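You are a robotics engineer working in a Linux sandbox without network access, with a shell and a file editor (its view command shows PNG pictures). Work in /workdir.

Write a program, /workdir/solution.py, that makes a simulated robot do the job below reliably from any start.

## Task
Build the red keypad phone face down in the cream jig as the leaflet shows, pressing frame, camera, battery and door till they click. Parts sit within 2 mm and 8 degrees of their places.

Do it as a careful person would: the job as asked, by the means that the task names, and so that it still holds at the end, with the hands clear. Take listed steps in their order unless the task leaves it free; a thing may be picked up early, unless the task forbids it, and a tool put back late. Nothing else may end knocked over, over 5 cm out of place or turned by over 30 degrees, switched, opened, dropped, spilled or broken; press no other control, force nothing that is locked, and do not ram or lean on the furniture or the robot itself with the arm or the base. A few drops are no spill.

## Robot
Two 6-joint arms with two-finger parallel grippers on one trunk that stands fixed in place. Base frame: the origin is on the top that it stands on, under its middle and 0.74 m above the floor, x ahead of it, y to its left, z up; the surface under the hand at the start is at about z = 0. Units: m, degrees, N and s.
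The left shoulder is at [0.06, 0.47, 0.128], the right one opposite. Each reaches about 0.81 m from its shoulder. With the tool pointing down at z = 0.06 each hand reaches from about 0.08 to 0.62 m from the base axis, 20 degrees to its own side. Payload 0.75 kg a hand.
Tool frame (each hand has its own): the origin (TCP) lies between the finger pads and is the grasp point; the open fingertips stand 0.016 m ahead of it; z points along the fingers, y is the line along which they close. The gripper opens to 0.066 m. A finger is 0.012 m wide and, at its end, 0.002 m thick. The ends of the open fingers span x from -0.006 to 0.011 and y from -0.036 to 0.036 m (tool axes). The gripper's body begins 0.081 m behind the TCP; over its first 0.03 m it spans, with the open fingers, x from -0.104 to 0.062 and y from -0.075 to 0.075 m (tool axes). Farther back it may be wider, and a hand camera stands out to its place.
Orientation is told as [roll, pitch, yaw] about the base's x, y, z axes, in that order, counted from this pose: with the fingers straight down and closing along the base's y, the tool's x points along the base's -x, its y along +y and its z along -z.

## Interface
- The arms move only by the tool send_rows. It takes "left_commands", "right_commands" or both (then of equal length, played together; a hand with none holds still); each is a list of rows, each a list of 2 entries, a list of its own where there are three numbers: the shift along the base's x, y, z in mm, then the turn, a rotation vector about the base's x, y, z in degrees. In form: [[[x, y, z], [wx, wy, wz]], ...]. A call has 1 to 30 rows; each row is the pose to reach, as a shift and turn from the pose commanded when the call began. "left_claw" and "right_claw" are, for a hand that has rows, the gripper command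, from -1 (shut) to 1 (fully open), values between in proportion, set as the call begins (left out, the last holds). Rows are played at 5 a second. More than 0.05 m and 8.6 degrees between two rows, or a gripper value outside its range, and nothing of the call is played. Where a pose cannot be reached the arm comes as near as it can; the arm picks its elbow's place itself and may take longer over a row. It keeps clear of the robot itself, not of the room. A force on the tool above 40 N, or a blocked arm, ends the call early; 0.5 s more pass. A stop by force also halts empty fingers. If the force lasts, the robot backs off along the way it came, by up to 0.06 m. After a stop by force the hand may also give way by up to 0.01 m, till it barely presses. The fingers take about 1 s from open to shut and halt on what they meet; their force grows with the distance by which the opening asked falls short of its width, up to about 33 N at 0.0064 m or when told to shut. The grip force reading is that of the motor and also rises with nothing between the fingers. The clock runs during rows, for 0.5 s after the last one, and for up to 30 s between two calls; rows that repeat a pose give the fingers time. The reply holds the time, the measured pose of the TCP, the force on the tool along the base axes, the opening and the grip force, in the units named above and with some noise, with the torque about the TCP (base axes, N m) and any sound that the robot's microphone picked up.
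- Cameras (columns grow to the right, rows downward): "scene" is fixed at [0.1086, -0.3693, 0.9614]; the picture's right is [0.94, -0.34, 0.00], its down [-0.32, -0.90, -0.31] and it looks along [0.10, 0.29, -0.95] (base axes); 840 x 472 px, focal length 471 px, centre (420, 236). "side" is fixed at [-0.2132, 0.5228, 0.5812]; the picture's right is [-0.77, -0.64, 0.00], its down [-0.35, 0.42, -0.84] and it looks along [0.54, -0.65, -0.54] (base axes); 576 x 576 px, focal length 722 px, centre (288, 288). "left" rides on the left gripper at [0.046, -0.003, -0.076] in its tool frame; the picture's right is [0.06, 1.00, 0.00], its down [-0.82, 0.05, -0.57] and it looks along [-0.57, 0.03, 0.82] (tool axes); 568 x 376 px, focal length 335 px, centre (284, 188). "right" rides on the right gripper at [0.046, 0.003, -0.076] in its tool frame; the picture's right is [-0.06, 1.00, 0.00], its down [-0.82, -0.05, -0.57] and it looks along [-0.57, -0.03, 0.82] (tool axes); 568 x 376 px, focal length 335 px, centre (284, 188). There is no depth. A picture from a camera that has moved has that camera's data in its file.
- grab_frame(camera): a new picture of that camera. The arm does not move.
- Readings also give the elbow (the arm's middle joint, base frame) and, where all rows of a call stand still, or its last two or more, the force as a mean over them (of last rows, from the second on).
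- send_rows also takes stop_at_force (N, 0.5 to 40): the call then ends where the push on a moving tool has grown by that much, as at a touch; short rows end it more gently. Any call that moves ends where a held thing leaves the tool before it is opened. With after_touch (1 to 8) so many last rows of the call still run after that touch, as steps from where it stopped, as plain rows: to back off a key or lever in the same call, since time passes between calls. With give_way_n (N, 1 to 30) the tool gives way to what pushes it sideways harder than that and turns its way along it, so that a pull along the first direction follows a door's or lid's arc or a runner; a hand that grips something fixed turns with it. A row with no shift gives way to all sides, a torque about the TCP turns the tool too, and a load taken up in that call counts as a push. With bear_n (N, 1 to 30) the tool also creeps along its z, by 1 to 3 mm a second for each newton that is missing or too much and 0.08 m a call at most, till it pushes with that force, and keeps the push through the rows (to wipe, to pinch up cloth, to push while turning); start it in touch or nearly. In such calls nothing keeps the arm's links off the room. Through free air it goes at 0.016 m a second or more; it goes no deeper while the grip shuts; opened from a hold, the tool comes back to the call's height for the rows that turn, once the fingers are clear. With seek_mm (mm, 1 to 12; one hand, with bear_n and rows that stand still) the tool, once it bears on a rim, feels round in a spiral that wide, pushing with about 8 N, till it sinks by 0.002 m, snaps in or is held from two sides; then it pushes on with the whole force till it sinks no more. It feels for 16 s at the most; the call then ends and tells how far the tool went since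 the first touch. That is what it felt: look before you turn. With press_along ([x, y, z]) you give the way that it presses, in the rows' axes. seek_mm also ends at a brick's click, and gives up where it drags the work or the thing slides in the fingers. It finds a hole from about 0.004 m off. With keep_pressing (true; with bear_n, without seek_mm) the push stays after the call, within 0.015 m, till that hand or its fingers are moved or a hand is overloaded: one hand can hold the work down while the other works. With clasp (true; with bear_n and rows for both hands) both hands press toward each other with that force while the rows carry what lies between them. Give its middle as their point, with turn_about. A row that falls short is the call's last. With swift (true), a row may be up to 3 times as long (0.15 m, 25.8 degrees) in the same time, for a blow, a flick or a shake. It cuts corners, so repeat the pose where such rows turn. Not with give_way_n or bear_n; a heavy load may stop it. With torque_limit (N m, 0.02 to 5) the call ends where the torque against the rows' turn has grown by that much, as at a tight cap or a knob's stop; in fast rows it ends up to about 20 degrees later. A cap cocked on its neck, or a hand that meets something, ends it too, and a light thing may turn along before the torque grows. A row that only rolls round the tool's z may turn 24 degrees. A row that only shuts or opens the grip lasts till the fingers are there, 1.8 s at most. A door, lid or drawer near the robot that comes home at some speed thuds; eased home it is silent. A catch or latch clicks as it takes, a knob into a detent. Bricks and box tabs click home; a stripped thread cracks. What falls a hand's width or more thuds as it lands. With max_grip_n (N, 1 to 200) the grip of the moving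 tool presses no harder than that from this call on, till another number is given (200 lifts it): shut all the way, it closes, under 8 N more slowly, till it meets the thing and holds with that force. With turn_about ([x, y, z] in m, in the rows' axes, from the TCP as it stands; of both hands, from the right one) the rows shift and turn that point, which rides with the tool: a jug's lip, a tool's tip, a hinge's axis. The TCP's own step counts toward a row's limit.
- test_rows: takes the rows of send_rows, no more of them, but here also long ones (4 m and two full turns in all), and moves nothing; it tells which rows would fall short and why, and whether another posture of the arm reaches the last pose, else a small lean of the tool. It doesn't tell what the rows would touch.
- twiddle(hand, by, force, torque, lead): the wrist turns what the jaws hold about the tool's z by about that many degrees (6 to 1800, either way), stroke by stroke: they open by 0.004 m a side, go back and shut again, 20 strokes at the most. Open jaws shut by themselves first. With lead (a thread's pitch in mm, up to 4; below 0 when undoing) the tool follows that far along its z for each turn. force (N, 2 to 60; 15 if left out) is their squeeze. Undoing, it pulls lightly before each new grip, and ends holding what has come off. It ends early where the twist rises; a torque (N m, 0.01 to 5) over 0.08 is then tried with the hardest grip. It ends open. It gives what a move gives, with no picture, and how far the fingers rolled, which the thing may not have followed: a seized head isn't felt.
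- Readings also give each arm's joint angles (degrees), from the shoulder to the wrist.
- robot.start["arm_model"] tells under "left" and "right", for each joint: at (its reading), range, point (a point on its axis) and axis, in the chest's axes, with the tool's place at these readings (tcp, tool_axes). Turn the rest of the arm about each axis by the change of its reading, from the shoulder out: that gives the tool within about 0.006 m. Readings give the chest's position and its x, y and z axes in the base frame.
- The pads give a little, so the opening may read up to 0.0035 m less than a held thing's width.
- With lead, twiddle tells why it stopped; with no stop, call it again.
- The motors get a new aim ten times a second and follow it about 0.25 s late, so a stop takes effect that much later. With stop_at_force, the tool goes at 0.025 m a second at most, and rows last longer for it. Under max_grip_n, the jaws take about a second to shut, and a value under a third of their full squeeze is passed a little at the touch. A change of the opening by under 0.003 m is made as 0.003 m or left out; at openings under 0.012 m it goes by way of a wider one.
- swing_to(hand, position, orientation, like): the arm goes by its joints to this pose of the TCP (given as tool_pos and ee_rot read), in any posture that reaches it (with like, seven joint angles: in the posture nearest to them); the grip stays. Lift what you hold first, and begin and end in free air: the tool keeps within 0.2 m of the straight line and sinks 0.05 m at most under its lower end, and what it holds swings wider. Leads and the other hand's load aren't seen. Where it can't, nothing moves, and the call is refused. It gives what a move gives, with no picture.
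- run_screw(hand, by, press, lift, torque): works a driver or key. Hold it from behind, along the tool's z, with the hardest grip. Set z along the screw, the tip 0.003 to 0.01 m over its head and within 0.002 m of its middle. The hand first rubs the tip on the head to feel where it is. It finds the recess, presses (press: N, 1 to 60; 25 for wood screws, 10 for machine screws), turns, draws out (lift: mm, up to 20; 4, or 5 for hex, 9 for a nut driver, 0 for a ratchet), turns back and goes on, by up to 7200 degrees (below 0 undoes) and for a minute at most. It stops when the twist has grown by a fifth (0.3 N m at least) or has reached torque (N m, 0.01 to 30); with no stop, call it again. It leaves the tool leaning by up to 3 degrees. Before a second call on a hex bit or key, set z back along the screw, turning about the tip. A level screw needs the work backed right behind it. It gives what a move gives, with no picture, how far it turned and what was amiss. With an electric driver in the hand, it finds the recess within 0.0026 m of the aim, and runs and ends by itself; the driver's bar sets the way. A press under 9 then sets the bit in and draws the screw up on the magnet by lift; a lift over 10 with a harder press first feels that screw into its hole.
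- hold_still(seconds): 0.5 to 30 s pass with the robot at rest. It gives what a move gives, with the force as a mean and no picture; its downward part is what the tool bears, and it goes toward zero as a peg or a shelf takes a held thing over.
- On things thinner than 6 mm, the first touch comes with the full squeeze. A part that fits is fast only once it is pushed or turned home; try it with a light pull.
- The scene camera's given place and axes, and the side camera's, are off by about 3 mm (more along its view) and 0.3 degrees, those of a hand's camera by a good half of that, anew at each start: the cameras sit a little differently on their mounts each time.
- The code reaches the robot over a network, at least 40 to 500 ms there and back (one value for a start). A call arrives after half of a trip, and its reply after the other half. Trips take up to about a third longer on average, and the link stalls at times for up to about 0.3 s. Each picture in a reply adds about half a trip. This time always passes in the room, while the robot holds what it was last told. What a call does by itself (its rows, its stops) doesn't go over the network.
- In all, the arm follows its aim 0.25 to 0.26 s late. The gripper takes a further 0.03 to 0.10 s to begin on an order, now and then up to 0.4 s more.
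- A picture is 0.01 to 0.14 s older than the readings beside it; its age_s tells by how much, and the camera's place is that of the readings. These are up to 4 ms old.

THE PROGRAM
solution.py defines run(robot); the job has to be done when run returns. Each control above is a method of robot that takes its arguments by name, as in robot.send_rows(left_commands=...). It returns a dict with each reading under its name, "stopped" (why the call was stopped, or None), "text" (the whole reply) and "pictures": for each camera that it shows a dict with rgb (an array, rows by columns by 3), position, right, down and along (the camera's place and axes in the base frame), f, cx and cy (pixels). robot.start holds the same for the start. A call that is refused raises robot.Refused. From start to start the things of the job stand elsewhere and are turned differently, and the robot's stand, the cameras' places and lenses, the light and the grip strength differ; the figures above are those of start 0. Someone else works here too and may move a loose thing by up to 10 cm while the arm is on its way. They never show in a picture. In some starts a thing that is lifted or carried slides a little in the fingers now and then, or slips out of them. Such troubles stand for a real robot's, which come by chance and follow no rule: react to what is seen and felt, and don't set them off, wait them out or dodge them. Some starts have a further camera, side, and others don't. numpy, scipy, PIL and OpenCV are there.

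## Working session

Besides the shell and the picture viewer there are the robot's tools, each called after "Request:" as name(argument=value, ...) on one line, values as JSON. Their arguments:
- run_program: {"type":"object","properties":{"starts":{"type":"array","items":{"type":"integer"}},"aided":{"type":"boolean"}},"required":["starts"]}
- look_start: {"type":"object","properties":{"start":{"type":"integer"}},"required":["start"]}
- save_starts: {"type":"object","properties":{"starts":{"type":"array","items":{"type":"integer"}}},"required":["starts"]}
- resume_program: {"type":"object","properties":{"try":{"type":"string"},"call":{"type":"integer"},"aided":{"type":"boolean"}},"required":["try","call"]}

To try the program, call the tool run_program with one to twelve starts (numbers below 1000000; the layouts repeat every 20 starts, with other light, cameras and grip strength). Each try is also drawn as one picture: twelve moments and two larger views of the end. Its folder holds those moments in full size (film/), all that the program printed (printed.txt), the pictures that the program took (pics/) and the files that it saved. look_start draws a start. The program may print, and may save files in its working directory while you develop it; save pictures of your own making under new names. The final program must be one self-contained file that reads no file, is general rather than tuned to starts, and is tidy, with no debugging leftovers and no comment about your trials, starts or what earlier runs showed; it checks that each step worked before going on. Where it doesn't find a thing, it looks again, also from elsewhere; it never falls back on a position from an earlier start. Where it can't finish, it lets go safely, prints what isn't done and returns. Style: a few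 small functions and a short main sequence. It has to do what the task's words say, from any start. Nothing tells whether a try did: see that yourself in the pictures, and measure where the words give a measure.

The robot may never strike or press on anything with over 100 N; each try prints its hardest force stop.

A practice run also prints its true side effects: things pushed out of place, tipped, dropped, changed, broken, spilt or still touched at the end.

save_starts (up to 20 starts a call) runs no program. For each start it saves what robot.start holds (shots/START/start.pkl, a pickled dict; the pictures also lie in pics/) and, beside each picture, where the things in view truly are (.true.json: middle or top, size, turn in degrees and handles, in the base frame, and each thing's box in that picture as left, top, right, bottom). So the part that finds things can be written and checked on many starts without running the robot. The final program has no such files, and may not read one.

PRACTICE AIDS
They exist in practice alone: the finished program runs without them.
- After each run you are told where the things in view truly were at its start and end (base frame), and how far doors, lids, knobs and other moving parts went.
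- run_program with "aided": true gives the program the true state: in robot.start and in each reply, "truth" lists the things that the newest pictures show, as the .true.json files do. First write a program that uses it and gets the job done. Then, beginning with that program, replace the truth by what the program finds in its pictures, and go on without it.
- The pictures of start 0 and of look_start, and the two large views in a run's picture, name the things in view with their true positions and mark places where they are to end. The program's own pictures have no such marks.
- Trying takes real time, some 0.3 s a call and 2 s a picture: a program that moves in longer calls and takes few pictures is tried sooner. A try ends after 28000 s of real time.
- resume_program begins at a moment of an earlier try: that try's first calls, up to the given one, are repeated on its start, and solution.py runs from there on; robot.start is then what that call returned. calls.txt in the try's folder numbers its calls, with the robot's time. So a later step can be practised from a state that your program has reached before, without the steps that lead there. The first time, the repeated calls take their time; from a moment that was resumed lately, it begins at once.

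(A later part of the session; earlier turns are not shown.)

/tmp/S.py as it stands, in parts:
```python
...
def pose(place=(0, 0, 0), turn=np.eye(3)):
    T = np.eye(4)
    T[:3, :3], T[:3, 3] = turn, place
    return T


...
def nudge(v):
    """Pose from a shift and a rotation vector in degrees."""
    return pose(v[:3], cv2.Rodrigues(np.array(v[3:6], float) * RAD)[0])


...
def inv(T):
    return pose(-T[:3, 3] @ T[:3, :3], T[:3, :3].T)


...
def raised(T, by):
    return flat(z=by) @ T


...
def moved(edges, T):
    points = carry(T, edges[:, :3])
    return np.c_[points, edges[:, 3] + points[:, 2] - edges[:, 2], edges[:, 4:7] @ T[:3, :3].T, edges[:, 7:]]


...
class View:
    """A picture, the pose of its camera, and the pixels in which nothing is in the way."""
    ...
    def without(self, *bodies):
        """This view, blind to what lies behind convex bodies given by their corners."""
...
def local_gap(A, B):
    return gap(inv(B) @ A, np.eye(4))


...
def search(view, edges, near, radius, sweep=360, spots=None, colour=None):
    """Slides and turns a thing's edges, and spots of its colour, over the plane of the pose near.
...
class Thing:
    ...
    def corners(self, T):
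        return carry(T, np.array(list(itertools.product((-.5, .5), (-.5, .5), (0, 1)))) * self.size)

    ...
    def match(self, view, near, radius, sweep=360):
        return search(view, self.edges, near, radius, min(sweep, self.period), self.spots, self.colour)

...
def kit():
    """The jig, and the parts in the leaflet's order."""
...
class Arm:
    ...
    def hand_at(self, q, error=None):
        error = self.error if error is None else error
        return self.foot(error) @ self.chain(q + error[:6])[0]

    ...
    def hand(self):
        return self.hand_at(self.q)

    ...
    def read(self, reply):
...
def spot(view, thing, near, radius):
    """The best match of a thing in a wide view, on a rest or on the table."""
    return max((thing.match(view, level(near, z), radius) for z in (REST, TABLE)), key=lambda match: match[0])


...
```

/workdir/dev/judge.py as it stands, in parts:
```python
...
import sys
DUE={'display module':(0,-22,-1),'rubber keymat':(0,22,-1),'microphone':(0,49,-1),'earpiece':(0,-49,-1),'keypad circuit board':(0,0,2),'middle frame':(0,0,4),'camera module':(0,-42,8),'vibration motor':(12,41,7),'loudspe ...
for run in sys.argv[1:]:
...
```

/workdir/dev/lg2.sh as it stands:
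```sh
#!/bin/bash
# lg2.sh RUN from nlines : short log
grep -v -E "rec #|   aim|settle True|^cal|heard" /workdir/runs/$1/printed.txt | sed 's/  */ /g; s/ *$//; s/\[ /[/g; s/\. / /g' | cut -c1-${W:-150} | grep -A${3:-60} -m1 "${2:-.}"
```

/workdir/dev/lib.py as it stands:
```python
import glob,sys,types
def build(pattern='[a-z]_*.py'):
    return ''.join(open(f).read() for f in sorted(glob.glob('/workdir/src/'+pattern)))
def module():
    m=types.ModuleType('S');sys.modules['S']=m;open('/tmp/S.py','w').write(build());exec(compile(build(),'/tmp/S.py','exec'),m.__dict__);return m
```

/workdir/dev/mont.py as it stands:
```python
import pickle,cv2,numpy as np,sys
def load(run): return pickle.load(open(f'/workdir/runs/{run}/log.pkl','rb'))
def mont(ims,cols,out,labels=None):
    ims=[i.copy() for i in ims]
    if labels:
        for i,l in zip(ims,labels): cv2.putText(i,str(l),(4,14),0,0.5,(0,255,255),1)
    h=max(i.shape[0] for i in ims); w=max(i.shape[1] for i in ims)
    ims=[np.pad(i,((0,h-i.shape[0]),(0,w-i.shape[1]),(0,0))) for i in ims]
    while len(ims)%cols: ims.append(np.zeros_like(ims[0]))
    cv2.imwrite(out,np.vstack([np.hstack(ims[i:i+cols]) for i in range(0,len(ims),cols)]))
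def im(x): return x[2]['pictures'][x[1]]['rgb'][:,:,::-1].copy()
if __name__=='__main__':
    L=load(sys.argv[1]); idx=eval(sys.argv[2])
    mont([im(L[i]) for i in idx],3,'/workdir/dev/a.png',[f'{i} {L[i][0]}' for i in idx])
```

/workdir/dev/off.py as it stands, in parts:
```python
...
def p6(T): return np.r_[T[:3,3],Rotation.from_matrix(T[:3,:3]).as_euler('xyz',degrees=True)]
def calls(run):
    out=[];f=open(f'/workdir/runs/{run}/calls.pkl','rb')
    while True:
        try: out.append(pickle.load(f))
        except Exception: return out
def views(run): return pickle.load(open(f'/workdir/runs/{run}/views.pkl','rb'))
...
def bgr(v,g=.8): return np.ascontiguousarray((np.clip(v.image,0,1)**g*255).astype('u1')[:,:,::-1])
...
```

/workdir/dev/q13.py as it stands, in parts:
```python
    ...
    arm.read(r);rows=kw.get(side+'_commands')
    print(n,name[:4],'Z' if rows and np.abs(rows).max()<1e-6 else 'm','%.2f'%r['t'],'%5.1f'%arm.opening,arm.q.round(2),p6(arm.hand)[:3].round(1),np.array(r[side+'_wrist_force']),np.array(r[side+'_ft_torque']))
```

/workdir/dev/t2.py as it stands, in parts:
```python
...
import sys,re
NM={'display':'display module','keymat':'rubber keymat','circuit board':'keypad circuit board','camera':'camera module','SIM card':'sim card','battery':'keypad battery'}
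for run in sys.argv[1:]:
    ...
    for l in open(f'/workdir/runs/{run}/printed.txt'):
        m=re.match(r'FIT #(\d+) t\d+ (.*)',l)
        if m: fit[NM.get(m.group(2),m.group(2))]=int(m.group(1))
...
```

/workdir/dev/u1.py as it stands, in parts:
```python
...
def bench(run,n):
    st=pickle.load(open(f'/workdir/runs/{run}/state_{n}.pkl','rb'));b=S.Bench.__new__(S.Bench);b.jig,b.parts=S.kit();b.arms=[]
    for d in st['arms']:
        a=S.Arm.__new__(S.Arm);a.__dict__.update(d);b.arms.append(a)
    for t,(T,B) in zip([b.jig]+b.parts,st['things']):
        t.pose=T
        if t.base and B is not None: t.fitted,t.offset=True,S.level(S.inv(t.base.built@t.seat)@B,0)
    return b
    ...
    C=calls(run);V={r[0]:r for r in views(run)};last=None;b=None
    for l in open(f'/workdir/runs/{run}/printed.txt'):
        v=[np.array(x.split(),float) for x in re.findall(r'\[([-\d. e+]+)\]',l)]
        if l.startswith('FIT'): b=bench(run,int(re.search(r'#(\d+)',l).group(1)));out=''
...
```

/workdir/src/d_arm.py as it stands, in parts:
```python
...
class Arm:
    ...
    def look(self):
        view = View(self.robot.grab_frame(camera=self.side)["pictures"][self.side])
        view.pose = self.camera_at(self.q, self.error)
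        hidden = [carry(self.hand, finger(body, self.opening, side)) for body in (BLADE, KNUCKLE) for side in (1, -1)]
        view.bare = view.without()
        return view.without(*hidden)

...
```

```bash
cd /workdir/dev; cat > t3.py <<'EOF'
# t3.py part RUN... : the hand's way over the seat (estimated), with the truth of part and housing
from u1 import *
NM={'display':'display module','keymat':'rubber keymat','circuit board':'keypad circuit board','camera':'camera module','SIM card':'sim card','battery':'keypad battery'}
name=sys.argv[1]
for run in sys.argv[2:]:
    C=calls(run);V={r[0]:r for r in views(run)};L=open(f'/workdir/runs/{run}/printed.txt').read().split('\n')
    fits=[(i,int(m.group(1)),m.group(2)) for i,l in enumerate(L) if (m:=re.match(r'FIT #(\d+) t\d+ (.*)',l))]
    b=bench(run,fits[0][1]);k=[p.name for p in b.parts].index(name)
    if len(fits)<k: continue
    b=bench(run,fits[k-1][1]);p=b.parts[k];aims=[]
    for l in L[fits[k-1][0]:]:
        if l.startswith('   aim'):
            v=[np.array(x.split(),float) for x in re.findall(r'\[([-\d. e+]+)\]',l)];aims.append((int(re.search(r'#(\d+)',l).group(1)),v[0],v[1]))
        if l.startswith(' inspect') and aims: end=int(re.search(r'#(\d+)',l).group(1));break
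    n0,h,on=aims[0];rec=V[n0];arm=[a for a in b.arms if a.side==rec[1]][0]
    held=S.pose(h[:3],Rotation.from_euler('xyz',h[3:],degrees=True).as_matrix());seat=arm.hand_at(rec[2])@held@S.inv(S.nudge(on))
    print('==',run,arm.side)
    for n in range(n0,min(end,n0+int(22))):
        nm,kw,r=C[n];T={t['name']:t for t in r['truth']}
        if nm=='grab_frame': print(n,'   seen',[a[2] for a in aims if a[0]==n]);continue
        arm.read(r);f=lambda k:(np.array(T[k]['centre'])*1000).round().astype(int).tolist() if k in T else None
        print(n,S.local_gap(arm.hand@held,seat).round(1),'op %.0f'%arm.opening,'part',f(NM.get(name,name)),'frame',f('middle frame'),'spk',f('loudspeaker'),'mot',f('vibration motor'),'F',r[arm.side+'_wrist_force'],'SNAP' if 'snap' in r['text'] else '')
        if arm.opening>p.size[1]+2: break
EOF
python t3.py battery 043_start{10,11,13,14,15,17,19,21} | sed 's/  */ /g'
```

```text
== 043_start10 right
471 seen [array([ 0.49, -0.97, 10.2 , 0.12, -0.59, 0.38])]
472 [-0.7 -1.3 8.2 0.1 -0.2 -0.2] op 33 part [258, 10, 34] frame [260, 10, 20] spk [251, 51, 24] mot [272, 51, 23] F [-1.4, -2.4, -1.3] 
473 [-1.4 1.2 5.2 0. -0. -0.1] op 33 part [261, 11, 30] frame [260, 10, 20] spk [251, 51, 24] mot [272, 51, 23] F [1.8, 7.0, -0.6] 
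474 [ 0.5 0.5 7. 0. -0.1 -0. ] op 33 part [260, 9, 32] frame [260, 10, 20] spk [251, 51, 24] mot [272, 51, 23] F [1.3, 2.4, 0.3] 
475 [-0.4 0.4 3. 0. -0.1 -0.1] op 33 part [260, 10, 28] frame [260, 10, 20] spk [251, 51, 24] mot [272, 51, 23] F [1.2, 0.1, -0.1] 
476 [-0. 0.2 3.2 -0. -0.2 -0.1] op 33 part [260, 9, 28] frame [260, 10, 20] spk [251, 50, 24] mot [272, 50, 23] F [-1.0, -0.8, -1.3] 
477 seen [array([-0.29, -0.08, 3.19, 0.17, -0.24, -0.15])]
478 [ 0.7 -0.7 3.4 -0.2 -0.4 -0.1] op 39 part [260, 10, 26] frame [260, 10, 20] spk [251, 50, 24] mot [272, 50, 23] F [-2.2, -5.0, -1.5] 
== 043_start11 right
439 seen [array([-1.25, -1.21, 11.83, 0.34, 0.14, 0.24])]
440 [-0.1 -0.2 7.1 0.2 -0. 0.2] op 33 part [259, -40, 33] frame [260, -40, 20] spk [250, 0, 24] mot [272, 1, 23] F [0.7, 2.0, -0.9] 
441 [-0. 0.6 2.6 0.1 -0. 0. ] op 33 part [260, -40, 28] frame [260, -40, 20] spk [256, 6, 26] mot [273, 1, 23] F [0.9, 0.9, -1.4] 
442 [ 0.1 -0.1 2.7 0.1 -0.1 0.1] op 33 part [260, -41, 28] frame [260, -40, 20] spk [256, 6, 26] mot [272, 1, 23] F [0.3, 1.8, -0.2] 
443 seen [array([-0.24, -0.14, 2.95, 0.23, -0.19, 0.07])]
444 [-0.7 -0.2 2.9 0.1 0.1 0.1] op 39 part [260, -40, 26] frame [260, -40, 20] spk [256, 6, 26] mot [272, 1, 23] F [0.2, 1.3, -0.1] 
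== 043_start13 right
504 seen [array([ 1.7 , -1.69, 8.5 , -0.08, -0.88, 0.1 ])]
505 [-1.3 -0.9 6.2 0.2 0. 0.4] op 33 part [259, 10, 31] frame [260, 10, 20] spk [251, 50, 24] mot [272, 50, 23] F [1.1, 3.4, -0.5] 
506 [ 0.3 0.5 6.7 0.1 -0.2 0.2] op 33 part [260, 9, 32] frame [260, 10, 20] spk [251, 50, 24] mot [272, 50, 23] F [-1.9, -3.7, -1.8] 
507 [-0.9 1.6 2.1 0.3 0.2 -0.1] op 33 part [261, 10, 27] frame [260, 10, 20] spk [251, 50, 24] mot [272, 50, 23] F [0.4, -0.1, -1.5] 
508 [ 0.1 -0.8 6.6 0.2 0. 0.1] op 33 part [259, 9, 29] frame [260, 10, 20] spk [252, 51, 24] mot [273, 50, 23] F [-0.7, -2.0, -0.5] 
509 [-1. -0.2 4.4 0.2 0.2 0.1] op 33 part [259, 10, 26] frame [260, 10, 20] spk [250, 51, 24] mot [271, 51, 23] F [0.5, 2.4, 0.9] 
510 [-0.9 -0.2 4.2 0.2 0.3 0.1] op 33 part [259, 10, 26] frame [260, 10, 20] spk [250, 51, 24] mot [271, 51, 23] F [0.3, 0.8, 0.7] 
511 [-0.2 0. 4.2 0.1 0.1 0.2] op 33 part [259, 9, 27] frame [260, 10, 20] spk [250, 51, 24] mot [271, 51, 23] F [-0.3, 0.0, -1.9] 
512 seen [array([-0.01, -0.19, 1.63, 0.08, 0.53, 0.16])]
513 [-0.5 -0.5 4.4 -0. 0.2 0.1] op 39 part [259, 9, 26] frame [260, 10, 20] spk [250, 51, 24] mot [271, 51, 23] F [-0.4, -0.2, -1.1] 
== 043_start14 right
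629 seen [array([ 0.68, -4.23, 9.25, 0.27, -0.33, 0.84])]
630 [-0.1 -0.6 6.6 0.1 0.1 0.1] op 33 part [259, 9, 32] frame [260, 10, 20] spk [250, 50, 24] mot [271, 50, 23] F [-0.1, 0.4, -0.4] 
631 [ 0.3 -0.4 2.4 0.1 0. 0.2] op 33 part [259, 9, 28] frame [260, 10, 20] spk [251, 57, 25] mot [272, 50, 23] F [0.8, 1.9, -1.3] 
632 [ 0.4 -0.3 2.7 0.1 0.1 0.4] op 33 part [259, 9, 28] frame [260, 10, 20] spk [251, 57, 25] mot [272, 50, 23] F [0.4, -0.6, -1.2] 
633 [ 0.2 -0.3 2.9 0.1 0.1 0.4] op 33 part [259, 9, 28] frame [260, 10, 20] spk [251, 57, 25] mot [272, 50, 23] F [-1.0, -1.4, -0.9] 
634 [ 0. -0.1 2.8 0.1 0.2 0.3] op 33 part [260, 10, 28] frame [260, 10, 20] spk [251, 57, 25] mot [272, 50, 23] F [1.6, 1.1, -0.7] 
635 seen [array([ 0.08, -0.06, 3.49, 0.16, 0.04, 0.32])]
636 [ 0. -0.2 2.9 0.1 0.2 0.3] op 39 part [260, 10, 26] frame [260, 10, 20] spk [251, 57, 25] mot [272, 50, 23] F [1.2, 3.2, -1.2] 
== 043_start15 right
477 seen [array([-1.16, -2.39, 13.07, -0.02, -0.16, -0.1 ])]
478 [-3.5 -1.2 11.1 0.2 0.6 0.4] op 33 part [258, 13, 36] frame [260, 10, 20] spk [250, 51, 24] mot [272, 51, 23] F [-0.2, 1.7, 1.3] 
479 [ 0.7 0.4 5.5 -0.2 -0.3 0.2] op 33 part [260, 9, 31] frame [260, 10, 20] spk [250, 51, 24] mot [272, 51, 23] F [-1.6, -4.3, -0.6] 
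480 [-1.6 1.6 2.4 0.2 0.1 0.1] op 33 part [261, 11, 28] frame [260, 10, 20] spk [250, 51, 24] mot [271, 51, 23] F [1.3, 2.2, -0.6] 
481 [-0.2 1. 2.9 0.1 -0.2 0. ] op 33 part [260, 10, 28] frame [260, 10, 20] spk [252, 51, 24] mot [272, 51, 23] F [2.1, 2.1, -0.8] 
482 [ 0.4 -0.6 3.2 0. -0.4 0.2] op 33 part [259, 9, 28] frame [260, 10, 20] spk [251, 51, 24] mot [271, 51, 23] F [-1.7, -2.4, -1.8] 
483 [ 0. -0.5 3.4 -0. -0.3 0.3] op 33 part [259, 10, 29] frame [260, 10, 20] spk [251, 51, 24] mot [271, 51, 23] F [0.0, 0.4, -2.1] 
484 [-0.1 -0.5 3.6 -0. -0.3 0.3] op 33 part [259, 10, 29] frame [260, 10, 20] spk [251, 51, 24] mot [271, 51, 23] F [-0.1, 1.5, -0.9] 
485 [-0.2 -0.5 3.7 -0. -0.2 0.3] op 33 part [259, 10, 29] frame [260, 10, 20] spk [251, 51, 24] mot [271, 51, 23] F [0.8, 1.9, -0.8] 
486 [-0.3 -0.3 3.7 0. -0.2 0.4] op 33 part [259, 10, 29] frame [260, 10, 20] spk [251, 51, 24] mot [271, 51, 23] F [0.4, 1.3, -1.5] 
487 [ 0.2 -0.2 3.9 -0.1 -0.3 0.4] op 33 part [259, 9, 29] frame [260, 10, 20] spk [251, 51, 24] mot [271, 51, 23] F [-0.7, 0.8, 0.2] 
488 [-0.1 0. 4.1 0. -0.2 0.4] op 33 part [260, 10, 29] frame [260, 10, 20] spk [251, 51, 24] mot [271, 51, 23] F [-0.2, -0.7, -1.4] 
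489 seen [array([-0.12, 0.03, 4.48, 0.24, -0.2 , -0.07])]
490 [-0.9 -0.1 4.2 -0. -0. 0.2] op 39 part [260, 10, 26] frame [260, 10, 20] spk [251, 51, 24] mot [271, 51, 23] F [1.2, 3.2, -0.3] 
== 043_start17 right
521 seen [array([ 0.71, -3.95, 7.84, 0.1 , -0.53, 0.16])]
522 [-0.1 -0.7 7.7 -0.2 -0.1 0.2] op 33 part [260, 11, 34] frame [260, 10, 20] spk [251, 50, 24] mot [271, 51, 23] F [-3.0, -6.9, -0.4] 
523 [-0.6 -0.4 1.4 -0.2 -0.3 0.3] op 33 part [260, 11, 28] frame [260, 11, 20] spk [251, 51, 24] mot [272, 52, 23] F [2.6, 3.5, -1.4] 
524 [-0.4 -0.1 2.9 -0.2 -0.3 0.3] op 33 part [260, 11, 30] frame [260, 10, 20] spk [251, 50, 24] mot [272, 51, 23] F [1.5, 2.8, -0.5] 
525 [-0.3 -0.1 3. -0.2 -0.3 0.3] op 33 part [260, 11, 30] frame [260, 10, 20] spk [251, 50, 24] mot [272, 51, 23] F [0.0, 0.7, -1.3] 
526 seen [array([-0.99, 0.53, 4.6 , 0.05, 0.09, 0.26])]
527 [ 0.5 -0.7 1.5 -0.2 -0.4 0.3] op 33 part [260, 10, 28] frame [260, 10, 20] spk [251, 50, 24] mot [272, 51, 23] F [0.4, 0.0, -0.3] 
528 seen [array([-0.32, 0.23, 3.09, 0.18, 0.08, 0.29])]
529 [ 1.1 -1. 1.8 -0.3 -0.5 -0. ] op 39 part [260, 10, 26] frame [260, 10, 20] spk [251, 50, 24] mot [272, 51, 23] F [-1.5, -5.1, -1.0] 
== 043_start19 right
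478 seen [array([ 0.89, -3.87, 11.48, -0.32, -0.23, -0.18])]
479 [-0.2 -2.1 7.7 -0.3 -0.2 0.3] op 33 part [257, 9, 33] frame [260, 10, 20] spk [250, 50, 24] mot [271, 50, 23] F [-3.3, -6.1, -1.4] 
480 [-2.5 0.6 9.3 -0. 0.4 0.1] op 33 part [260, 11, 35] frame [260, 10, 20] spk [250, 50, 24] mot [271, 50, 23] F [2.0, 3.8, -0.6] 
481 [-0.2 -0.2 6.1 -0.3 -0.2 0.1] op 33 part [259, 9, 32] frame [260, 10, 20] spk [250, 50, 24] mot [271, 50, 23] F [-0.5, -0.9, -1.9] 
482 [-1.3 0.4 3.1 -0.2 0.2 0.1] op 33 part [260, 10, 28] frame [260, 10, 20] spk [252, 57, 25] mot [272, 52, 23] F [1.8, 4.3, 0.1] 
483 [-0.5 -0.1 3.2 -0.2 -0. 0. ] op 33 part [260, 9, 29] frame [260, 10, 20] spk [252, 57, 25] mot [272, 52, 23] F [1.1, 2.7, -1.0] 
484 [-0.3 -0.1 3.4 -0.2 -0.1 0. ] op 33 part [259, 9, 29] frame [260, 10, 20] spk [252, 57, 25] mot [272, 52, 23] F [0.6, 1.8, -0.5] 
485 [ 0. -0.3 3.6 -0.3 -0.2 0. ] op 33 part [259, 9, 29] frame [260, 10, 20] spk [252, 57, 25] mot [272, 52, 23] F [0.0, 0.9, -0.8] 
486 [ 0. 0.4 3.8 -0.3 -0.1 -0.1] op 33 part [260, 9, 29] frame [260, 10, 20] spk [252, 57, 25] mot [272, 52, 23] F [0.3, -1.0, -1.3] 
487 [-0.1 0.4 4.8 -0.3 -0.2 -0.3] op 33 part [260, 9, 30] frame [260, 10, 20] spk [252, 57, 25] mot [272, 52, 23] F [0.2, -0.7, -1.2] 
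488 [ 1.3 -0.5 3.4 -0.3 -0.2 -0.3] op 33 part [259, 8, 29] frame [260, 10, 20] spk [252, 57, 25] mot [272, 52, 23] F [-1.0, -1.5, -0.8] 
489 [-0.7 0.2 3.1 -0.1 0.3 -0.3] op 33 part [260, 9, 29] frame [260, 10, 20] spk [252, 57, 25] mot [272, 52, 23] F [0.8, 4.2, -0.9] 
490 [ 0. -0.2 3.4 -0.2 0.1 -0.3] op 33 part [259, 9, 29] frame [260, 10, 20] spk [252, 57, 25] mot [272, 52, 23] F [-0.7, 0.5, -0.4] 
491 [-0.4 0.3 3.3 -0.1 0.2 -0.1] op 33 part [260, 9, 29] frame [260, 10, 20] spk [252, 57, 25] mot [272, 52, 23] F [0.0, -0.5, -0.7] 
492 [ 0.3 -0. 3.7 -0.2 0. -0.1] op 33 part [259, 9, 29] frame [260, 10, 20] spk [252, 57, 25] mot [272, 52, 23] F [-1.2, -3.3, -1.8] 
493 [ 0.2 -0. 3.9 -0.2 0.1 -0.1] op 33 part [259, 9, 29] frame [260, 10, 20] spk [252, 57, 25] mot [272, 52, 23] F [-1.3, -2.5, 0.1] 
494 seen [array([ 1.11, -0.48, 4.04, 0.05, 0.35, -0.15])]
495 [-3.4 1.3 4.7 -0. 0.4 -0.1] op 33 part [261, 12, 30] frame [260, 10, 20] spk [252, 57, 25] mot [272, 52, 23] F [0.9, 5.1, -0.4] 
496 [-0.5 0.5 3.2 -0.2 -0.1 -0.1] op 33 part [260, 9, 28] frame [260, 10, 20] spk [251, 56, 25] mot [272, 51, 23] F [-0.3, -1.3, -0.9] 
497 [-1.1 0.5 3.6 -0.2 0. -0.3] op 33 part [260, 10, 29] frame [260, 10, 20] spk [251, 56, 25] mot [272, 51, 23] F [-1.1, -2.1, -1.1] 
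498 seen [array([-0.04, 0.02, 3.98, 0.12, 0.21, -0.21])]
499 [-1.1 0.6 3.7 -0.2 0. -0.2] op 39 part [260, 10, 26] frame [260, 10, 20] spk [251, 56, 25] mot [272, 51, 23] F [-0.5, -1.9, -0.5] 
== 043_start21 right
473 seen [array([-1.15, -2.37, 11.01, 0.09, -0.16, 0.43])]
474 [-1.6 -0.8 9.1 0.1 0.2 0.1] op 33 part [259, 11, 35] frame [260, 10, 20] spk [250, 51, 24] mot [272, 51, 23] F [-0.4, -2.8, -0.1] 
475 [-1.5 0.1 3.4 -0.1 -0.1 -0. ] op 33 part [260, 11, 29] frame [260, 10, 20] spk [250, 51, 24] mot [272, 51, 23] F [1.1, 2.3, -1.8] 
476 [ 0.1 -0.4 3. -0.2 -0.4 -0. ] op 33 part [259, 9, 28] frame [260, 10, 20] spk [250, 51, 24] mot [271, 51, 23] F [-0.4, -1.8, -1.9] 
477 [ 0.6 -0.8 5.2 -0.3 -0.4 -0. ] op 33 part [259, 9, 31] frame [260, 10, 20] spk [250, 51, 24] mot [271, 51, 23] F [-1.5, -1.3, -1.2] 
478 [ 0.1 0. 2.5 -0.2 -0.2 0.1] op 33 part [260, 9, 28] frame [260, 10, 20] spk [251, 56, 25] mot [272, 49, 24] F [1.1, 1.9, -1.3] 
479 seen [array([-0. , -0.2 , 2.56, -0.18, -0.16, 0.12])]
480 [ 0.1 -0.1 2.6 -0.2 -0.2 0.1] op 39 part [260, 9, 26] frame [260, 10, 20] spk [251, 56, 25] mot [272, 49, 24] F [1.5, 2.4, 0.2] 
```

```bash
cd /workdir/dev; sed -i "s/,'F',r\[arm.side+'_wrist_force'\]//; s/min(end,n0+int(22))/min(end,n0+int(40))/" t3.py; python t3.py "battery door" 043_start{10,13,14,15,17} 039_start{9,12,16,18} | sed 's/  */ /g; s/frame \[260, 10, 20\]//; s/op 47 //' | cut -c1-140
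```

```text
== 043_start10 left
509 seen [array([ 1.44, -2.99, 13.33, 0.05, 0.23, -0.53])]
510 [ 0.1 -0.6 9.5 0.2 -0.1 0.2] part [259, 11, 35]  spk [251, 51, 24] mot [272, 51, 23] 
511 [ 0.8 -0.3 7.7 0.1 0.1 0.2] part [260, 10, 33]  spk [251, 51, 24] mot [272, 51, 23] 
512 [ 0.4 -0.1 4.4 0.1 0.1 0. ] part [260, 11, 29]  spk [251, 51, 24] mot [272, 51, 23] 
513 [-0.4 -0.3 4.4 -0. 0.3 0.1] part [260, 11, 30]  spk [251, 51, 24] mot [272, 51, 23] 
514 [0.6 0. 4.5 0.1 0.1 0. ] part [260, 11, 30]  spk [251, 51, 24] mot [272, 51, 23] 
515 [ 0.3 -0.1 4.6 0.1 0.2 0.1] part [260, 11, 30]  spk [251, 51, 24] mot [272, 51, 23] 
516 [0.3 0.3 4.7 0.1 0.1 0. ] part [260, 11, 30]  spk [251, 51, 24] mot [272, 51, 23] 
517 [ 0.2 0.2 4.8 0.1 0.1 -0. ] part [260, 11, 30]  spk [251, 51, 24] mot [272, 51, 23] 
518 seen [array([0.07, 0.3 , 4.75, 0.02, 0.11, 0.02])]
519 [ 0.8 0.5 4.9 0.1 -0. -0. ] op 53 part [260, 10, 27]  spk [251, 51, 24] mot [272, 51, 23] 
== 043_start13 right
554 seen [array([-1.28, -1.43, 12.52, 0.33, -0.1 , 0.12])]
555 [ 0.9 -1.2 4.8 -0. -0.4 0.2] part [259, 7, 31]  spk [250, 52, 24] mot [272, 51, 23] 
556 [ 1.2 0.3 6.4 0. -0.3 0.2] part [260, 7, 32]  spk [250, 52, 24] mot [272, 51, 23] 
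557 [-0.9 -1.4 6.7 0.1 0. 0.2] part [259, 9, 32]  spk [250, 52, 24] mot [272, 51, 23] 
558 [-0.1 0.7 6.5 0.2 -0. 0.2] part [261, 8, 32]  spk [250, 52, 24] mot [272, 51, 23] 
559 [-1.1 -0. 2.7 0.2 -0.1 0.2] part [260, 9, 28] frame [260, 9, 21] spk [252, 50, 26] mot [275, 51, 25] 
560 [-1. -0.6 4.3 0.1 -0. 0.3] part [259, 9, 30] frame [259, 9, 21] spk [252, 50, 27] mot [274, 50, 26] 
561 [-0.5 -0.3 4.3 0.1 -0.1 -0.1] part [260, 8, 30]  spk [252, 50, 25] mot [274, 50, 24] 
562 [-0.5 -0.1 4.1 0.1 -0.1 -0.1] part [260, 8, 30]  spk [252, 50, 25] mot [274, 50, 24] 
563 [ 0.3 0.7 4.2 0.1 -0.2 -0.1] part [261, 7, 30]  spk [252, 50, 25] mot [274, 50, 24] 
564 [ 0.2 0. 4.4 0.1 -0.2 -0.2] part [260, 8, 30]  spk [252, 50, 25] mot [274, 50, 24] 
565 seen [array([ 0.18, 0.07, 4.33, 0.37, -0.22, -0.15])]
566 [ 0.2 -1.2 4.5 -0.2 -0.3 -0.2] op 53 part [260, 8, 27]  spk [252, 50, 25] mot [274, 50, 24] 
== 043_start14 left
675 seen [array([ 3.07, -1.17, 14.28, -0.02, -0.19, 0.19])]
676 [ 4.2 -0.4 12.2 0.3 -0.7 -0.3] part [259, 7, 38]  spk [251, 57, 25] mot [272, 50, 23] 
677 [ 0.5 1. 8.6 0. -0.2 0. ] part [260, 10, 34]  spk [251, 57, 25] mot [272, 50, 23] 
678 [ 0.6 1. 5.7 0.1 -0.3 -0. ] part [260, 10, 31]  spk [251, 56, 25] mot [272, 50, 23] 
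679 [ 1.5 0.1 5.7 0.1 -0.4 -0. ] part [260, 10, 31]  spk [251, 54, 25] mot [272, 50, 23] 
680 [ 0.8 1.1 2.9 0. -0.5 -0.1] part [261, 10, 28]  spk [251, 51, 24] mot [276, 51, 24] 
681 [-1. 0.2 5.3 -0.1 -0.2 0.1] part [260, 12, 31]  spk [251, 51, 24] mot [276, 51, 24] 
682 [ 0.1 0.5 2.7 -0. -0.3 0.1] part [260, 11, 28]  spk [251, 51, 24] mot [276, 51, 24] 
683 [ 0. -0.2 3.8 -0.1 -0.3 0.1] part [259, 11, 29]  spk [251, 51, 24] mot [275, 51, 24] 
684 [-0.5 0.2 4.1 -0.1 -0.2 0.1] part [259, 12, 30]  spk [251, 51, 24] mot [275, 51, 24] 
685 [ 0.1 -0.3 4.3 -0.1 -0.2 0.1] part [259, 11, 30]  spk [251, 51, 24] mot [275, 51, 24] 
686 [-0.1 -0.6 4.7 -0.1 -0.2 0.1] part [259, 11, 30]  spk [251, 51, 24] mot [275, 51, 24] 
687 [-0.3 -0.1 4.8 -0.1 -0.2 -0. ] part [259, 11, 30]  spk [251, 51, 24] mot [275, 51, 24] 
688 seen [array([-0.12, -0.32, 4.59, -0.12, 0.59, 0.06])]
689 [-0.2 0.4 5.8 0.1 -0.1 0. ] op 53 part [260, 10, 27]  spk [251, 51, 24] mot [275, 51, 24] 
== 043_start15 left
528 seen [array([ 1.36, -0.03, 14.24, 0.06, -0.2 , 0.14])]
529 [ 0.1 -0.6 6.4 0.1 -0.1 -0.4] part [259, 11, 32]  spk [251, 51, 24] mot [272, 51, 23] 
530 [ 0.3 0.1 4.5 0.1 -0.1 0.2] part [260, 11, 30]  spk [251, 51, 24] mot [272, 51, 23] 
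531 [-0. 0.1 4.7 0.1 0. 0.2] part [260, 11, 30]  spk [251, 51, 24] mot [272, 51, 23] 
532 seen [array([-0.21, -0.06, 4.55, 0. , 0.06, 0.24])]
533 [-0.1 -0. 4.8 0.1 0. 0.2] op 53 part [260, 10, 27]  spk [251, 52, 24] mot [271, 51, 23] 
== 043_start17 left
564 seen [array([ 0.27, -1.01, 13.42, 0.08, 0.49, -0.06])]
565 [ 2.6 -1.6 9.8 -0. -0.4 -0.5] part [258, 8, 35]  spk [251, 50, 24] mot [272, 51, 23] 
566 [ 0.7 1.4 6.5 -0.1 -0.1 -0.1] part [261, 10, 32]  spk [251, 50, 24] mot [272, 51, 23] 
567 [-0.1 0.9 6.9 -0.3 0.2 -0.1] part [261, 11, 32]  spk [251, 50, 24] mot [272, 51, 23] 
568 [ 2.1 0.7 5.2 0.1 -0.4 -0.1] part [261, 8, 30]  spk [251, 50, 24] mot [272, 51, 23] 
569 [-0.3 -0.5 3.4 -0.1 0.1 -0.1] part [260, 11, 29] frame [260, 11, 20] spk [251, 52, 24] mot [271, 52, 23] 
570 [-0.2 -0.3 4.1 -0. -0. -0.1] part [260, 11, 29] frame [260, 11, 20] spk [251, 52, 24] mot [271, 52, 23] 
571 [ 0.2 0.5 3.7 0. -0.1 -0.1] part [260, 10, 29] frame [260, 11, 20] spk [251, 52, 24] mot [271, 52, 23] 
572 [-0.8 -0.2 4.2 -0. 0.1 -0. ] part [260, 11, 29] frame [260, 11, 20] spk [251, 52, 24] mot [271, 52, 23] 
573 [-0.4 -0.2 4.2 -0. 0. -0. ] part [260, 11, 29] frame [260, 11, 20] spk [251, 52, 24] mot [271, 52, 23] 
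574 [-0.4 -0.1 4.2 0. -0. -0. ] part [260, 11, 29] frame [260, 11, 20] spk [251, 52, 24] mot [271, 52, 23] 
575 [ 0.4 0.3 3.9 0.1 -0.2 -0.1] part [260, 10, 29] frame [260, 11, 20] spk [251, 52, 24] mot [271, 52, 23] 
576 [-0. 0. 4.1 0. -0.1 -0. ] part [260, 10, 29] frame [260, 11, 20] spk [251, 52, 24] mot [271, 52, 23] 
577 seen [array([ 0.03, 0.28, 4.11, 0.1 , -0.06, -0. ])]
578 [-0.3 0.7 4.1 0.2 -0. -0.1] op 53 part [260, 10, 27] frame [260, 11, 20] spk [251, 52, 24] mot [271, 52, 23] 
== 039_start9 left
492 seen [array([ 1.78, -2.07, 15.1 , -0.03, -0.21, -0.42])]
493 [ 0.6 -1.5 6.1 -0.1 0.3 0.2] part [258, 10, 31]  spk [251, 51, 24] mot [271, 51, 23] 
494 [-0.4 1.2 7.7 -0. 0.1 0.3] part [261, 11, 33]  spk [251, 51, 24] mot [271, 51, 23] 
495 [ 0.6 -0.2 7.7 -0. 0.1 0.3] part [260, 11, 33]  spk [251, 51, 24] mot [271, 51, 23] 
496 [ 2.5 0.8 7.2 0.3 -0.6 -0.1] part [260, 9, 32]  spk [251, 51, 24] mot [271, 51, 23] 
497 [ 0.2 0.4 2.9 0.1 -0.1 -0.3] part [260, 11, 28]  spk [251, 52, 24] mot [272, 52, 23] 
498 [-0. 0.1 3.3 -0.1 0. 0. ] part [260, 11, 29]  spk [251, 52, 24] mot [272, 52, 23] 
499 seen [array([0.45, 0.23, 3.4 , 0.01, 0.24, 0.09])]
500 [-0.7 -0.2 4. -0. -0. 0. ] part [259, 12, 29]  spk [251, 52, 24] mot [272, 52, 23] 
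501 seen [array([-0.46, -0.23, 4.03, 0.04, 0.12, 0.11])]
502 [-0.1 -0.2 4.2 0.1 -0.2 0. ] part [260, 11, 30]  spk [251, 52, 24] mot [272, 52, 23] 
503 seen [array([ 0.45, 0.11, 4.24, 0.22, -0.05, 0.06])]
504 [-0.6 -0.3 4.5 -0. -0. 0. ] part [259, 12, 30]  spk [251, 52, 24] mot [272, 52, 23] 
505 seen [array([-0.25, -0.26, 4.41, 0.14, 0.13, 0.08])]
506 [-0.3 -0.2 4.7 0.1 -0.1 0. ] op 53 part [260, 10, 27]  spk [251, 52, 24] mot [272, 52, 23] 
== 039_start16 right
530 seen [array([-0.33, -0.92, 11.77, -0.22, -1.04, -0.11])]
531 [-0.4 -1.2 6.9 -0.1 -0.2 0.4] part [258, -42, 32] frame [260, -40, 20] spk [250, 1, 24] mot [271, 0, 23] 
532 [-0.7 0. 6.7 0. -0. 0.4] part [260, -41, 32] frame [260, -40, 20] spk [250, 1, 24] mot [271, 0, 23] 
533 [-1.1 0.1 6.4 0.1 0.1 -0.2] part [260, -41, 32] frame [260, -40, 20] spk [250, 1, 24] mot [271, 0, 23] 
534 [-1.4 0.3 3.2 0.1 0.1 0.1] part [260, -41, 29] frame [260, -40, 20] spk [250, 1, 24] mot [271, 0, 23] 
535 [-0.7 -0.2 5.2 0. 0.3 0. ] part [259, -42, 31] frame [259, -41, 22] spk [250, 0, 28] mot [271, 0, 27] 
536 [-0.1 0.7 4.4 -0. 0.2 -0.1] part [260, -42, 30] frame [260, -40, 20] spk [250, 0, 24] mot [271, 1, 23] 
537 [-0.4 -0.7 4.6 -0. 0.1 0. ] part [259, -42, 30] frame [260, -40, 20] spk [250, 0, 24] mot [271, 1, 23] 
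538 [-0.3 -0.7 4.9 -0.1 0. 0. ] part [259, -42, 30] frame [260, -40, 20] spk [250, 0, 24] mot [271, 1, 23] 
539 [-0. -0.4 5. -0.1 0. -0. ] part [259, -42, 30] frame [260, -40, 20] spk [250, 0, 24] mot [271, 1, 23] 
540 [-0.3 0.5 4.8 -0. 0.2 -0. ] part [260, -42, 30] frame [260, -40, 20] spk [250, 0, 24] mot [271, 1, 23] 
541 [ 0. 0.2 5.1 -0.1 0.1 -0. ] part [260, -42, 31] frame [260, -40, 20] spk [250, 0, 24] mot [271, 1, 23] 
542 seen [array([ 0.16, 0.03, 5.21, -0.24, 0.21, -0.02])]
543 [ 0. 0.1 5.3 -0.1 0.1 -0. ] op 53 part [260, -40, 27] frame [260, -40, 20] spk [250, 1, 24] mot [271, 1, 23] 
== 039_start18 right
512 seen [array([-0.42, -0.34, 11.95, 0.27, -0.12, 0.19])]
513 [-1.5 -0.6 9.7 0.2 0.1 0.5] part [259, -90, 35] frame [260, -90, 20] spk [251, -49, 24] mot [272, -49, 23] 
514 [-0.5 1.2 7.8 0.1 -0. 0.3] part [261, -91, 33] frame [260, -90, 20] spk [251, -49, 24] mot [272, -49, 23] 
515 [ 0.2 0.8 8.1 -0.1 -0.2 -0.1] part [260, -92, 33] frame [260, -90, 20] spk [251, -49, 24] mot [272, -49, 23] 
516 [ 0.4 0.6 4.4 0.1 -0.1 -0.2] part [260, -92, 30] frame [260, -90, 20] spk [251, -49, 24] mot [272, -49, 23] 
517 [-0.4 -0.7 4.6 0. -0.1 -0. ] part [259, -92, 30] frame [260, -90, 20] spk [251, -49, 24] mot [272, -49, 23] 
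518 [-0.2 -0. 4.8 0.1 -0. 0.3] part [260, -92, 30] frame [260, -90, 20] spk [251, -49, 24] mot [272, -49, 23] 
519 seen [array([-0.23, 0.27, 4.8 , -0.08, -0.18, 0.21])]
520 [-0.4 -0.5 4.9 0. -0.1 -0.1] part [259, -92, 30] frame [260, -90, 20] spk [251, -49, 24] mot [272, -49, 23] 
521 [-0.3 -0.4 5. 0.1 -0.1 0.2] part [259, -92, 30] frame [260, -90, 20] spk [251, -49, 24] mot [272, -49, 23] 
522 [ 0.5 0.1 5. 0. -0.2 0.2] part [260, -92, 30] frame [260, -90, 20] spk [251, -49, 24] mot [272, -49, 23] 
523 [-0.6 0.1 5.1 0.1 -0. -0.1] part [260, -91, 30] frame [260, -90, 20] spk [251, -49, 24] mot [272, -49, 23] 
524 [ 0.3 -0.7 5.2 -0.1 -0.2 -0. ] part [259, -92, 30] frame [260, -90, 20] spk [251, -49, 24] mot [272, -49, 23] 
525 [-0.1 -0.2 4.4 0. -0.1 0.1] part [259, -92, 30] frame [260, -90, 20] spk [251, -49, 24] mot [272, -49, 23] 
526 seen [array([-0.2 , -0.31, 4.59, -0.2 , -0.17, 0.09])]
527 [-0.4 0. 4.6 0.1 0. 0.1] op 53 part [260, -90, 27] frame [260, -90, 20] spk [251, -49, 24] mot [272, -49, 23] 
```

```bash
cd /workdir/dev; W=170 ./lg2.sh 043_start14 survey 60; echo; awk '/FIT.*keymat/{f=1} f{print} /FIT.*board/{exit}' ../runs/043_start17/printed.txt | grep -v -E "rec #|settle|tri" | sed 's/  */ /g' | cut -c1-200
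```

```text
survey ['keymat', 'circuit board', 'battery door']
 tri 0.94 [241.58 224.33 15.36 -0.37 0.08 -97.82]
 located #86 front housing left [241.58 224.33 15.36 -97.82] true [244 222 16 23 -97 0.]
 picked #92 width 47.3 force 12.7 hold [0.55 0 -0.6 0 -0.12 0 ]
 inspect #110 miss 0.26 0.99 0.99 [-0.1 -0.23 0.03] true [260 10 12 19 -90 0.]
 press #117 height -0.35 F 3
 inspect #119 miss 0.33 0.99 0.99 [0.17 -0.31 0.02] true [260 10 12 19 -90 0.]
FIT #119 t324 front housing
 tri 0.79 [313.78 175.09 16.18 -1.79 -0.13 -97.92]
 located #123 display left [313.78 175.09 16.18 -97.92] true [317 173 16 19 -97 0.]
 picked #127 width 33.3 force 9.2 hold [-1.63 -0 0.41 0 0.14 0 ]
 inspect #152 miss 0.19 0.91 0.91 [-0.19 0.07 -0.25] true [260 -12 13 16 -90 0.]
 press #159 height -0.03 F 3
 inspect #161 miss 0.43 0.90 0.91 [-0.27 -0.37 -0.17] true [259 -11 13 16 -90 0.]
FIT #161 t397 display
 tri 0.89 [324.04 250.24 16.2 -0.8 -0.25 -98.03]
 located #234 keymat left [324.04 250.24 16.2 -98.03] true [327 249 16 19 -97 0.]
 picked #239 width 35.6 force 7.5 hold [-1.27 -0 0.74 0 0.1 0 ]
 inspect #258 miss 0.37 0.94 0.94 [0.37 -0.23 -0.03] true [259 32 13 17 -90 0.]
 press #266 height -0.17 F 3
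 inspect #268 miss 0.38 0.95 0.95 [0.32 -0.36 0.05] true [259 32 13 17 -90 0.]
FIT #268 t843 keymat
 tri 0.89 [262.06 -186.77 16.13 -0.44 0.44 -104.99]
 located #274 microphone right [262.06 -186.77 16.13 -104.99] true [254 -190 16 19 -106 0.]
 picked #281 width 7.0 force 23.8 hold [0.1 0 0.64 0 -3.35 180 ]
 inspect #300 miss 0.41 0.82 0.79 [0.08 0.31 -1.43] true [260 59 13 16 -90 0.]
 press #309 height -0.09 F 3
 inspect #311 miss 0.63 0.71 0.68 [0.63 0.04 -1.34] true [260 58 13 16 -90 0.]
FIT #311 t913 microphone
 tri 1.00 [275.68 -138.34 15.88 0.47 2.7 -105.97]
 located #315 earpiece right [275.68 -138.34 15.88 -105.97] true [268 -142 16 19 -106 0.]
 picked #324 width 11.4 force 7.6 hold [0.41 0 0.82 0 0.05 180 ]
 inspect #335 miss 0.47 0.65 0.65 [0.47 0.03 0.21] true [260 -40 13 16 -90 0.]
 press #342 height -0.08 F 3
 inspect #344 miss 0.73 0.56 0.56 [0.73 -0.2 -1.02] true [260 -40 13 16 -90 0.]
FIT #344 t966 earpiece
 tri 0.80 [398.22 202.93 15.77 0.11 0.09 -97.77]
 located #391 circuit board left [398.22 202.93 15.77 -97.77] true [401 202 16 19 -97 0.]
 picked #397 width 42.1 force 8.8 hold [-0.46 -0 0.86 0 -0.02 0 ]
 inspect #417 miss 0.37 0.81 0.81 [-0.37 -0.07 -0 ] true [260 10 17 20 -90 0.]
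 press #424 height -0.42 F 3
 inspect #426 miss 0.85 0.78 0.78 [-0.85 -0.16 0.05] true [259 10 17 20 -90 0.]
FIT #426 t1173 circuit board
 tri 1.00 [134 -151.28 0.44 0.08 0.09 99.61]
 located #432 middle frame right [134 -151.28 0.44 99.61] true [127 -154 0 9 99 0.]
 picked #445 width 47.1 force 15.5 hold [-0.22 0 -1.97 0 0.17 0 ]
 inspect #458 miss 0.30 0.97 0.97 [0.3 -0.19 0.06] true [260 10 17 26 -90 0.]
 press #468 height -0.70 F 20
 inspect #470 miss 0.30 0.98 0.98 [0.3 -0.11 0.07] true [260 10 16 25 -90 0.]
FIT #470 t1253 middle frame
 tri 0.86 [248.95 -234.79 15.24 0.42 -0.78 -105.98]
 located #474 camera right [248.95 -234.79 15.24 -105.98] true [240 -238 16 22 -106 0.]
 picked #479 width 8.6 force 6.1 hold [0.59 0 0.59 0 0.2 180 ]
 inspect #490 miss 0.51 0.52 0.55 [-0.07 -0.07 -5.64] true [260 -32 23 28 -92 0.]
 press #497 height -0.08 F 3
 inspect #499 miss 0.14 0.66 0.66 [-0 0.01 -1.62] true [260 -32 21 27 -92 0.]
FIT #499 t1302 camera
 tri 0.94 [332 -211.69 16.45 1.46 1.22 -107.14]
 located #503 vibration motor right [332 -211.69 16.45 -107.14] true [324 -215 16 19 -106 0.]
 picked #507 width 8.8 force 19.0 hold [-0.35 -0 0.15 0 -3.1 180 ]
 inspect #528 miss 0.13 0.58 0.58 [0.13 0.07 0 ] true [272 51 21 25 -88 0.]

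FIT #159 t314 keymat
 located #165 microphone right [ 286.49 -204.81 16.6 -91.77] true [ 288. -205. 16. 19. -92. 0.]
 picked #171 width 7.2 force 15.6 hold [ 0.03 0. 0.07 0. -5.91 180. ]
 aim #173 0.94 hold [ 0.1 0.01 0.1 0.01 -5.9 -180. ] on seat [-1.3 -4.21 8.82 -0.12 -0.32 0.45] base [-0.66 0.11 0. ] true [256. 61. 22. 25. -90. 1.]
 aim #183 0.88 hold [ 0.11 0. 0.13 0.01 -5.9 -180. ] on seat [-0.46 0.01 4.72 -0.21 -0.26 0.28] base [-0.66 0.11 0. ] true [260. 60. 18. 21. -90. 1.]
 aim #191 0.94 hold [ 0.08 0.01 0.17 0.02 -5.89 -180. ] on seat [-0.1 -0.12 4.16 -0.26 -0.17 0.28] base [-0.66 0.11 0. ] true [260. 60. 17. 20. -90. 1.]
 inspect #196 miss 0.72 0.71 0.75 [-0.59 0.28 6.34] true [260. 60. 13. 18. -90. 15.]
 press #209 height -0.28 F 3
 inspect #211 miss 0.68 0.64 0.61 [ 0.68 -0.21 1.1 ] true [260. 58. 13. 16. -90. 0.]
FIT #211 t405 microphone
 located #215 earpiece right [ 288.32 -154.65 16.3 -92.11] true [ 290. -155. 16. 19. -92. 0.]
 picked #220 width 11.4 force 9.0 hold [ -1.29 0. 1.04 0. -0.31 180. ]
 aim #222 0.81 hold [ -0.78 -0.07 1.02 -0.03 -0.32 180. ] on seat [ 0.12 -1.84 10.9 -0.3 -0.48 -0.02] base [ 0.26 -0.2 0.01] true [258. -39. 24. 27. -90. 1.]
 aim #226 0.81 hold [ -0.79 -0.08 1. -0.02 -0.32 -179.99] on seat [-0.17 -0.36 4.34 -0.11 -0.21 0.22] base [ 0.43 -0.23 0.07] true [259. -39. 17. 20. -89. 0.]
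 inspect #230 miss 0.22 0.59 0.59 [ 0.04 -0.21 -0.19] true [260. -39. 13. 16. -90. 0.]
 press #238 height -0.17 F 3
 inspect #240 miss 0.24 0.68 0.68 [-0.09 0.16 -1.35] true [260. -39. 13. 16. -90. 0.]
FIT #240 t457 earpiece
 located #246 circuit board left [294.96 210.22 16.73 -85.18] true [296. 205. 16. 19. -86. 0.]
 picked #250 width 42.4 force 7.6 hold [ 0.69 0. 0.97 0. -0.11 0. ]
 aim #252 0.97 hold [ 0.24 0.03 1.05 0.04 -0.03 0.17] on seat [-4.46 0.24 10.7 -0.15 0.75 0.22] base [ 0.23 -0.24 -0.01] true [260. 14. 27. 32. -90. 1.]
 aim #265 0.97 hold [0.35 0. 0.84 0.03 0.24 0.18] on seat [-0.13 0.23 3.03 0.01 0.11 -0.05] base [ 0.23 -0.24 -0.01] true [260. 10. 20. 24. -90. 0.]
 inspect #269 miss 1.09 0.70 0.70 [-1.09 -0.09 -0.3 ] true [260. 10. 17. 20. -90. 0.]
 drag [ 0.1 -1.09] 11 [-0.38 -1.41 0.25]
 press #286 height -0.33 F 3
 inspect #288 miss 0.51 0.64 0.64 [-0.51 -0.16 0.07] true [260. 9. 17. 20. -90. 0.]
 press #295 height -0.66 F 3
 inspect #297 miss 1.11 0.73 0.73 [-1.11 -0.24 -0.25] true [260. 10. 17. 20. -90. 0.]
FIT #297 t554 circuit board
```

```bash
cd /workdir/dev; ls ../runs/043_start14/pics | head -3; cat > t4.py <<'EOF'
from off import *
import sys
ims=[]
for run in sys.argv[1:]:
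    C=calls(run);r=next(r for n,k,r in C[1:] if n=='grab_frame');v=S.View(r['pictures']['scene']);ims.append(bgr(v,1))
    jig,parts=S.kit()
    small=[p for p in parts if p.post is not None]
    sc,rest=S.search(v,np.vstack([S.moved(p.edges,p.post) for p in small]),S.raised(S.MIDDLE,S.REST),340);print(run,'rest %.2f'%sc)
    for p in small: v=v.without(p.corners(rest@p.post))
    for t in [jig]+sorted(parts,key=lambda p:-p.size[0]):
        if t.post is None:
            sc,T=S.spot(v,t,S.MIDDLE,340);print('  ',t.name,'%.2f'%sc,p6(T)[[0,1,2,5]])
            if sc>.3: v=v.without(t.corners(T))
cv2.imwrite('a.png',np.vstack(ims))
EOF
python t4.py 043_start14
```

```text
000_left.json
000_left.png
000_right.json
043_start14 rest 0.37
   jig 0.74 [260.09  -1.29  16.   -90.  ]
   front housing 0.33 [356.94  18.97  16.   114.23]
   middle frame 0.61 [ 117.88 -151.56   16.    100.38]
   battery door 0.25 [ 587.5  -134.88    0.    -85.35]
   circuit board 0.21 [ 207.13 -122.87   16.    -90.  ]
   display 0.59 [336.64 146.54   0.   -92.73]
   keymat 0.24 [ 615.12 -194.59   16.    146.42]
```

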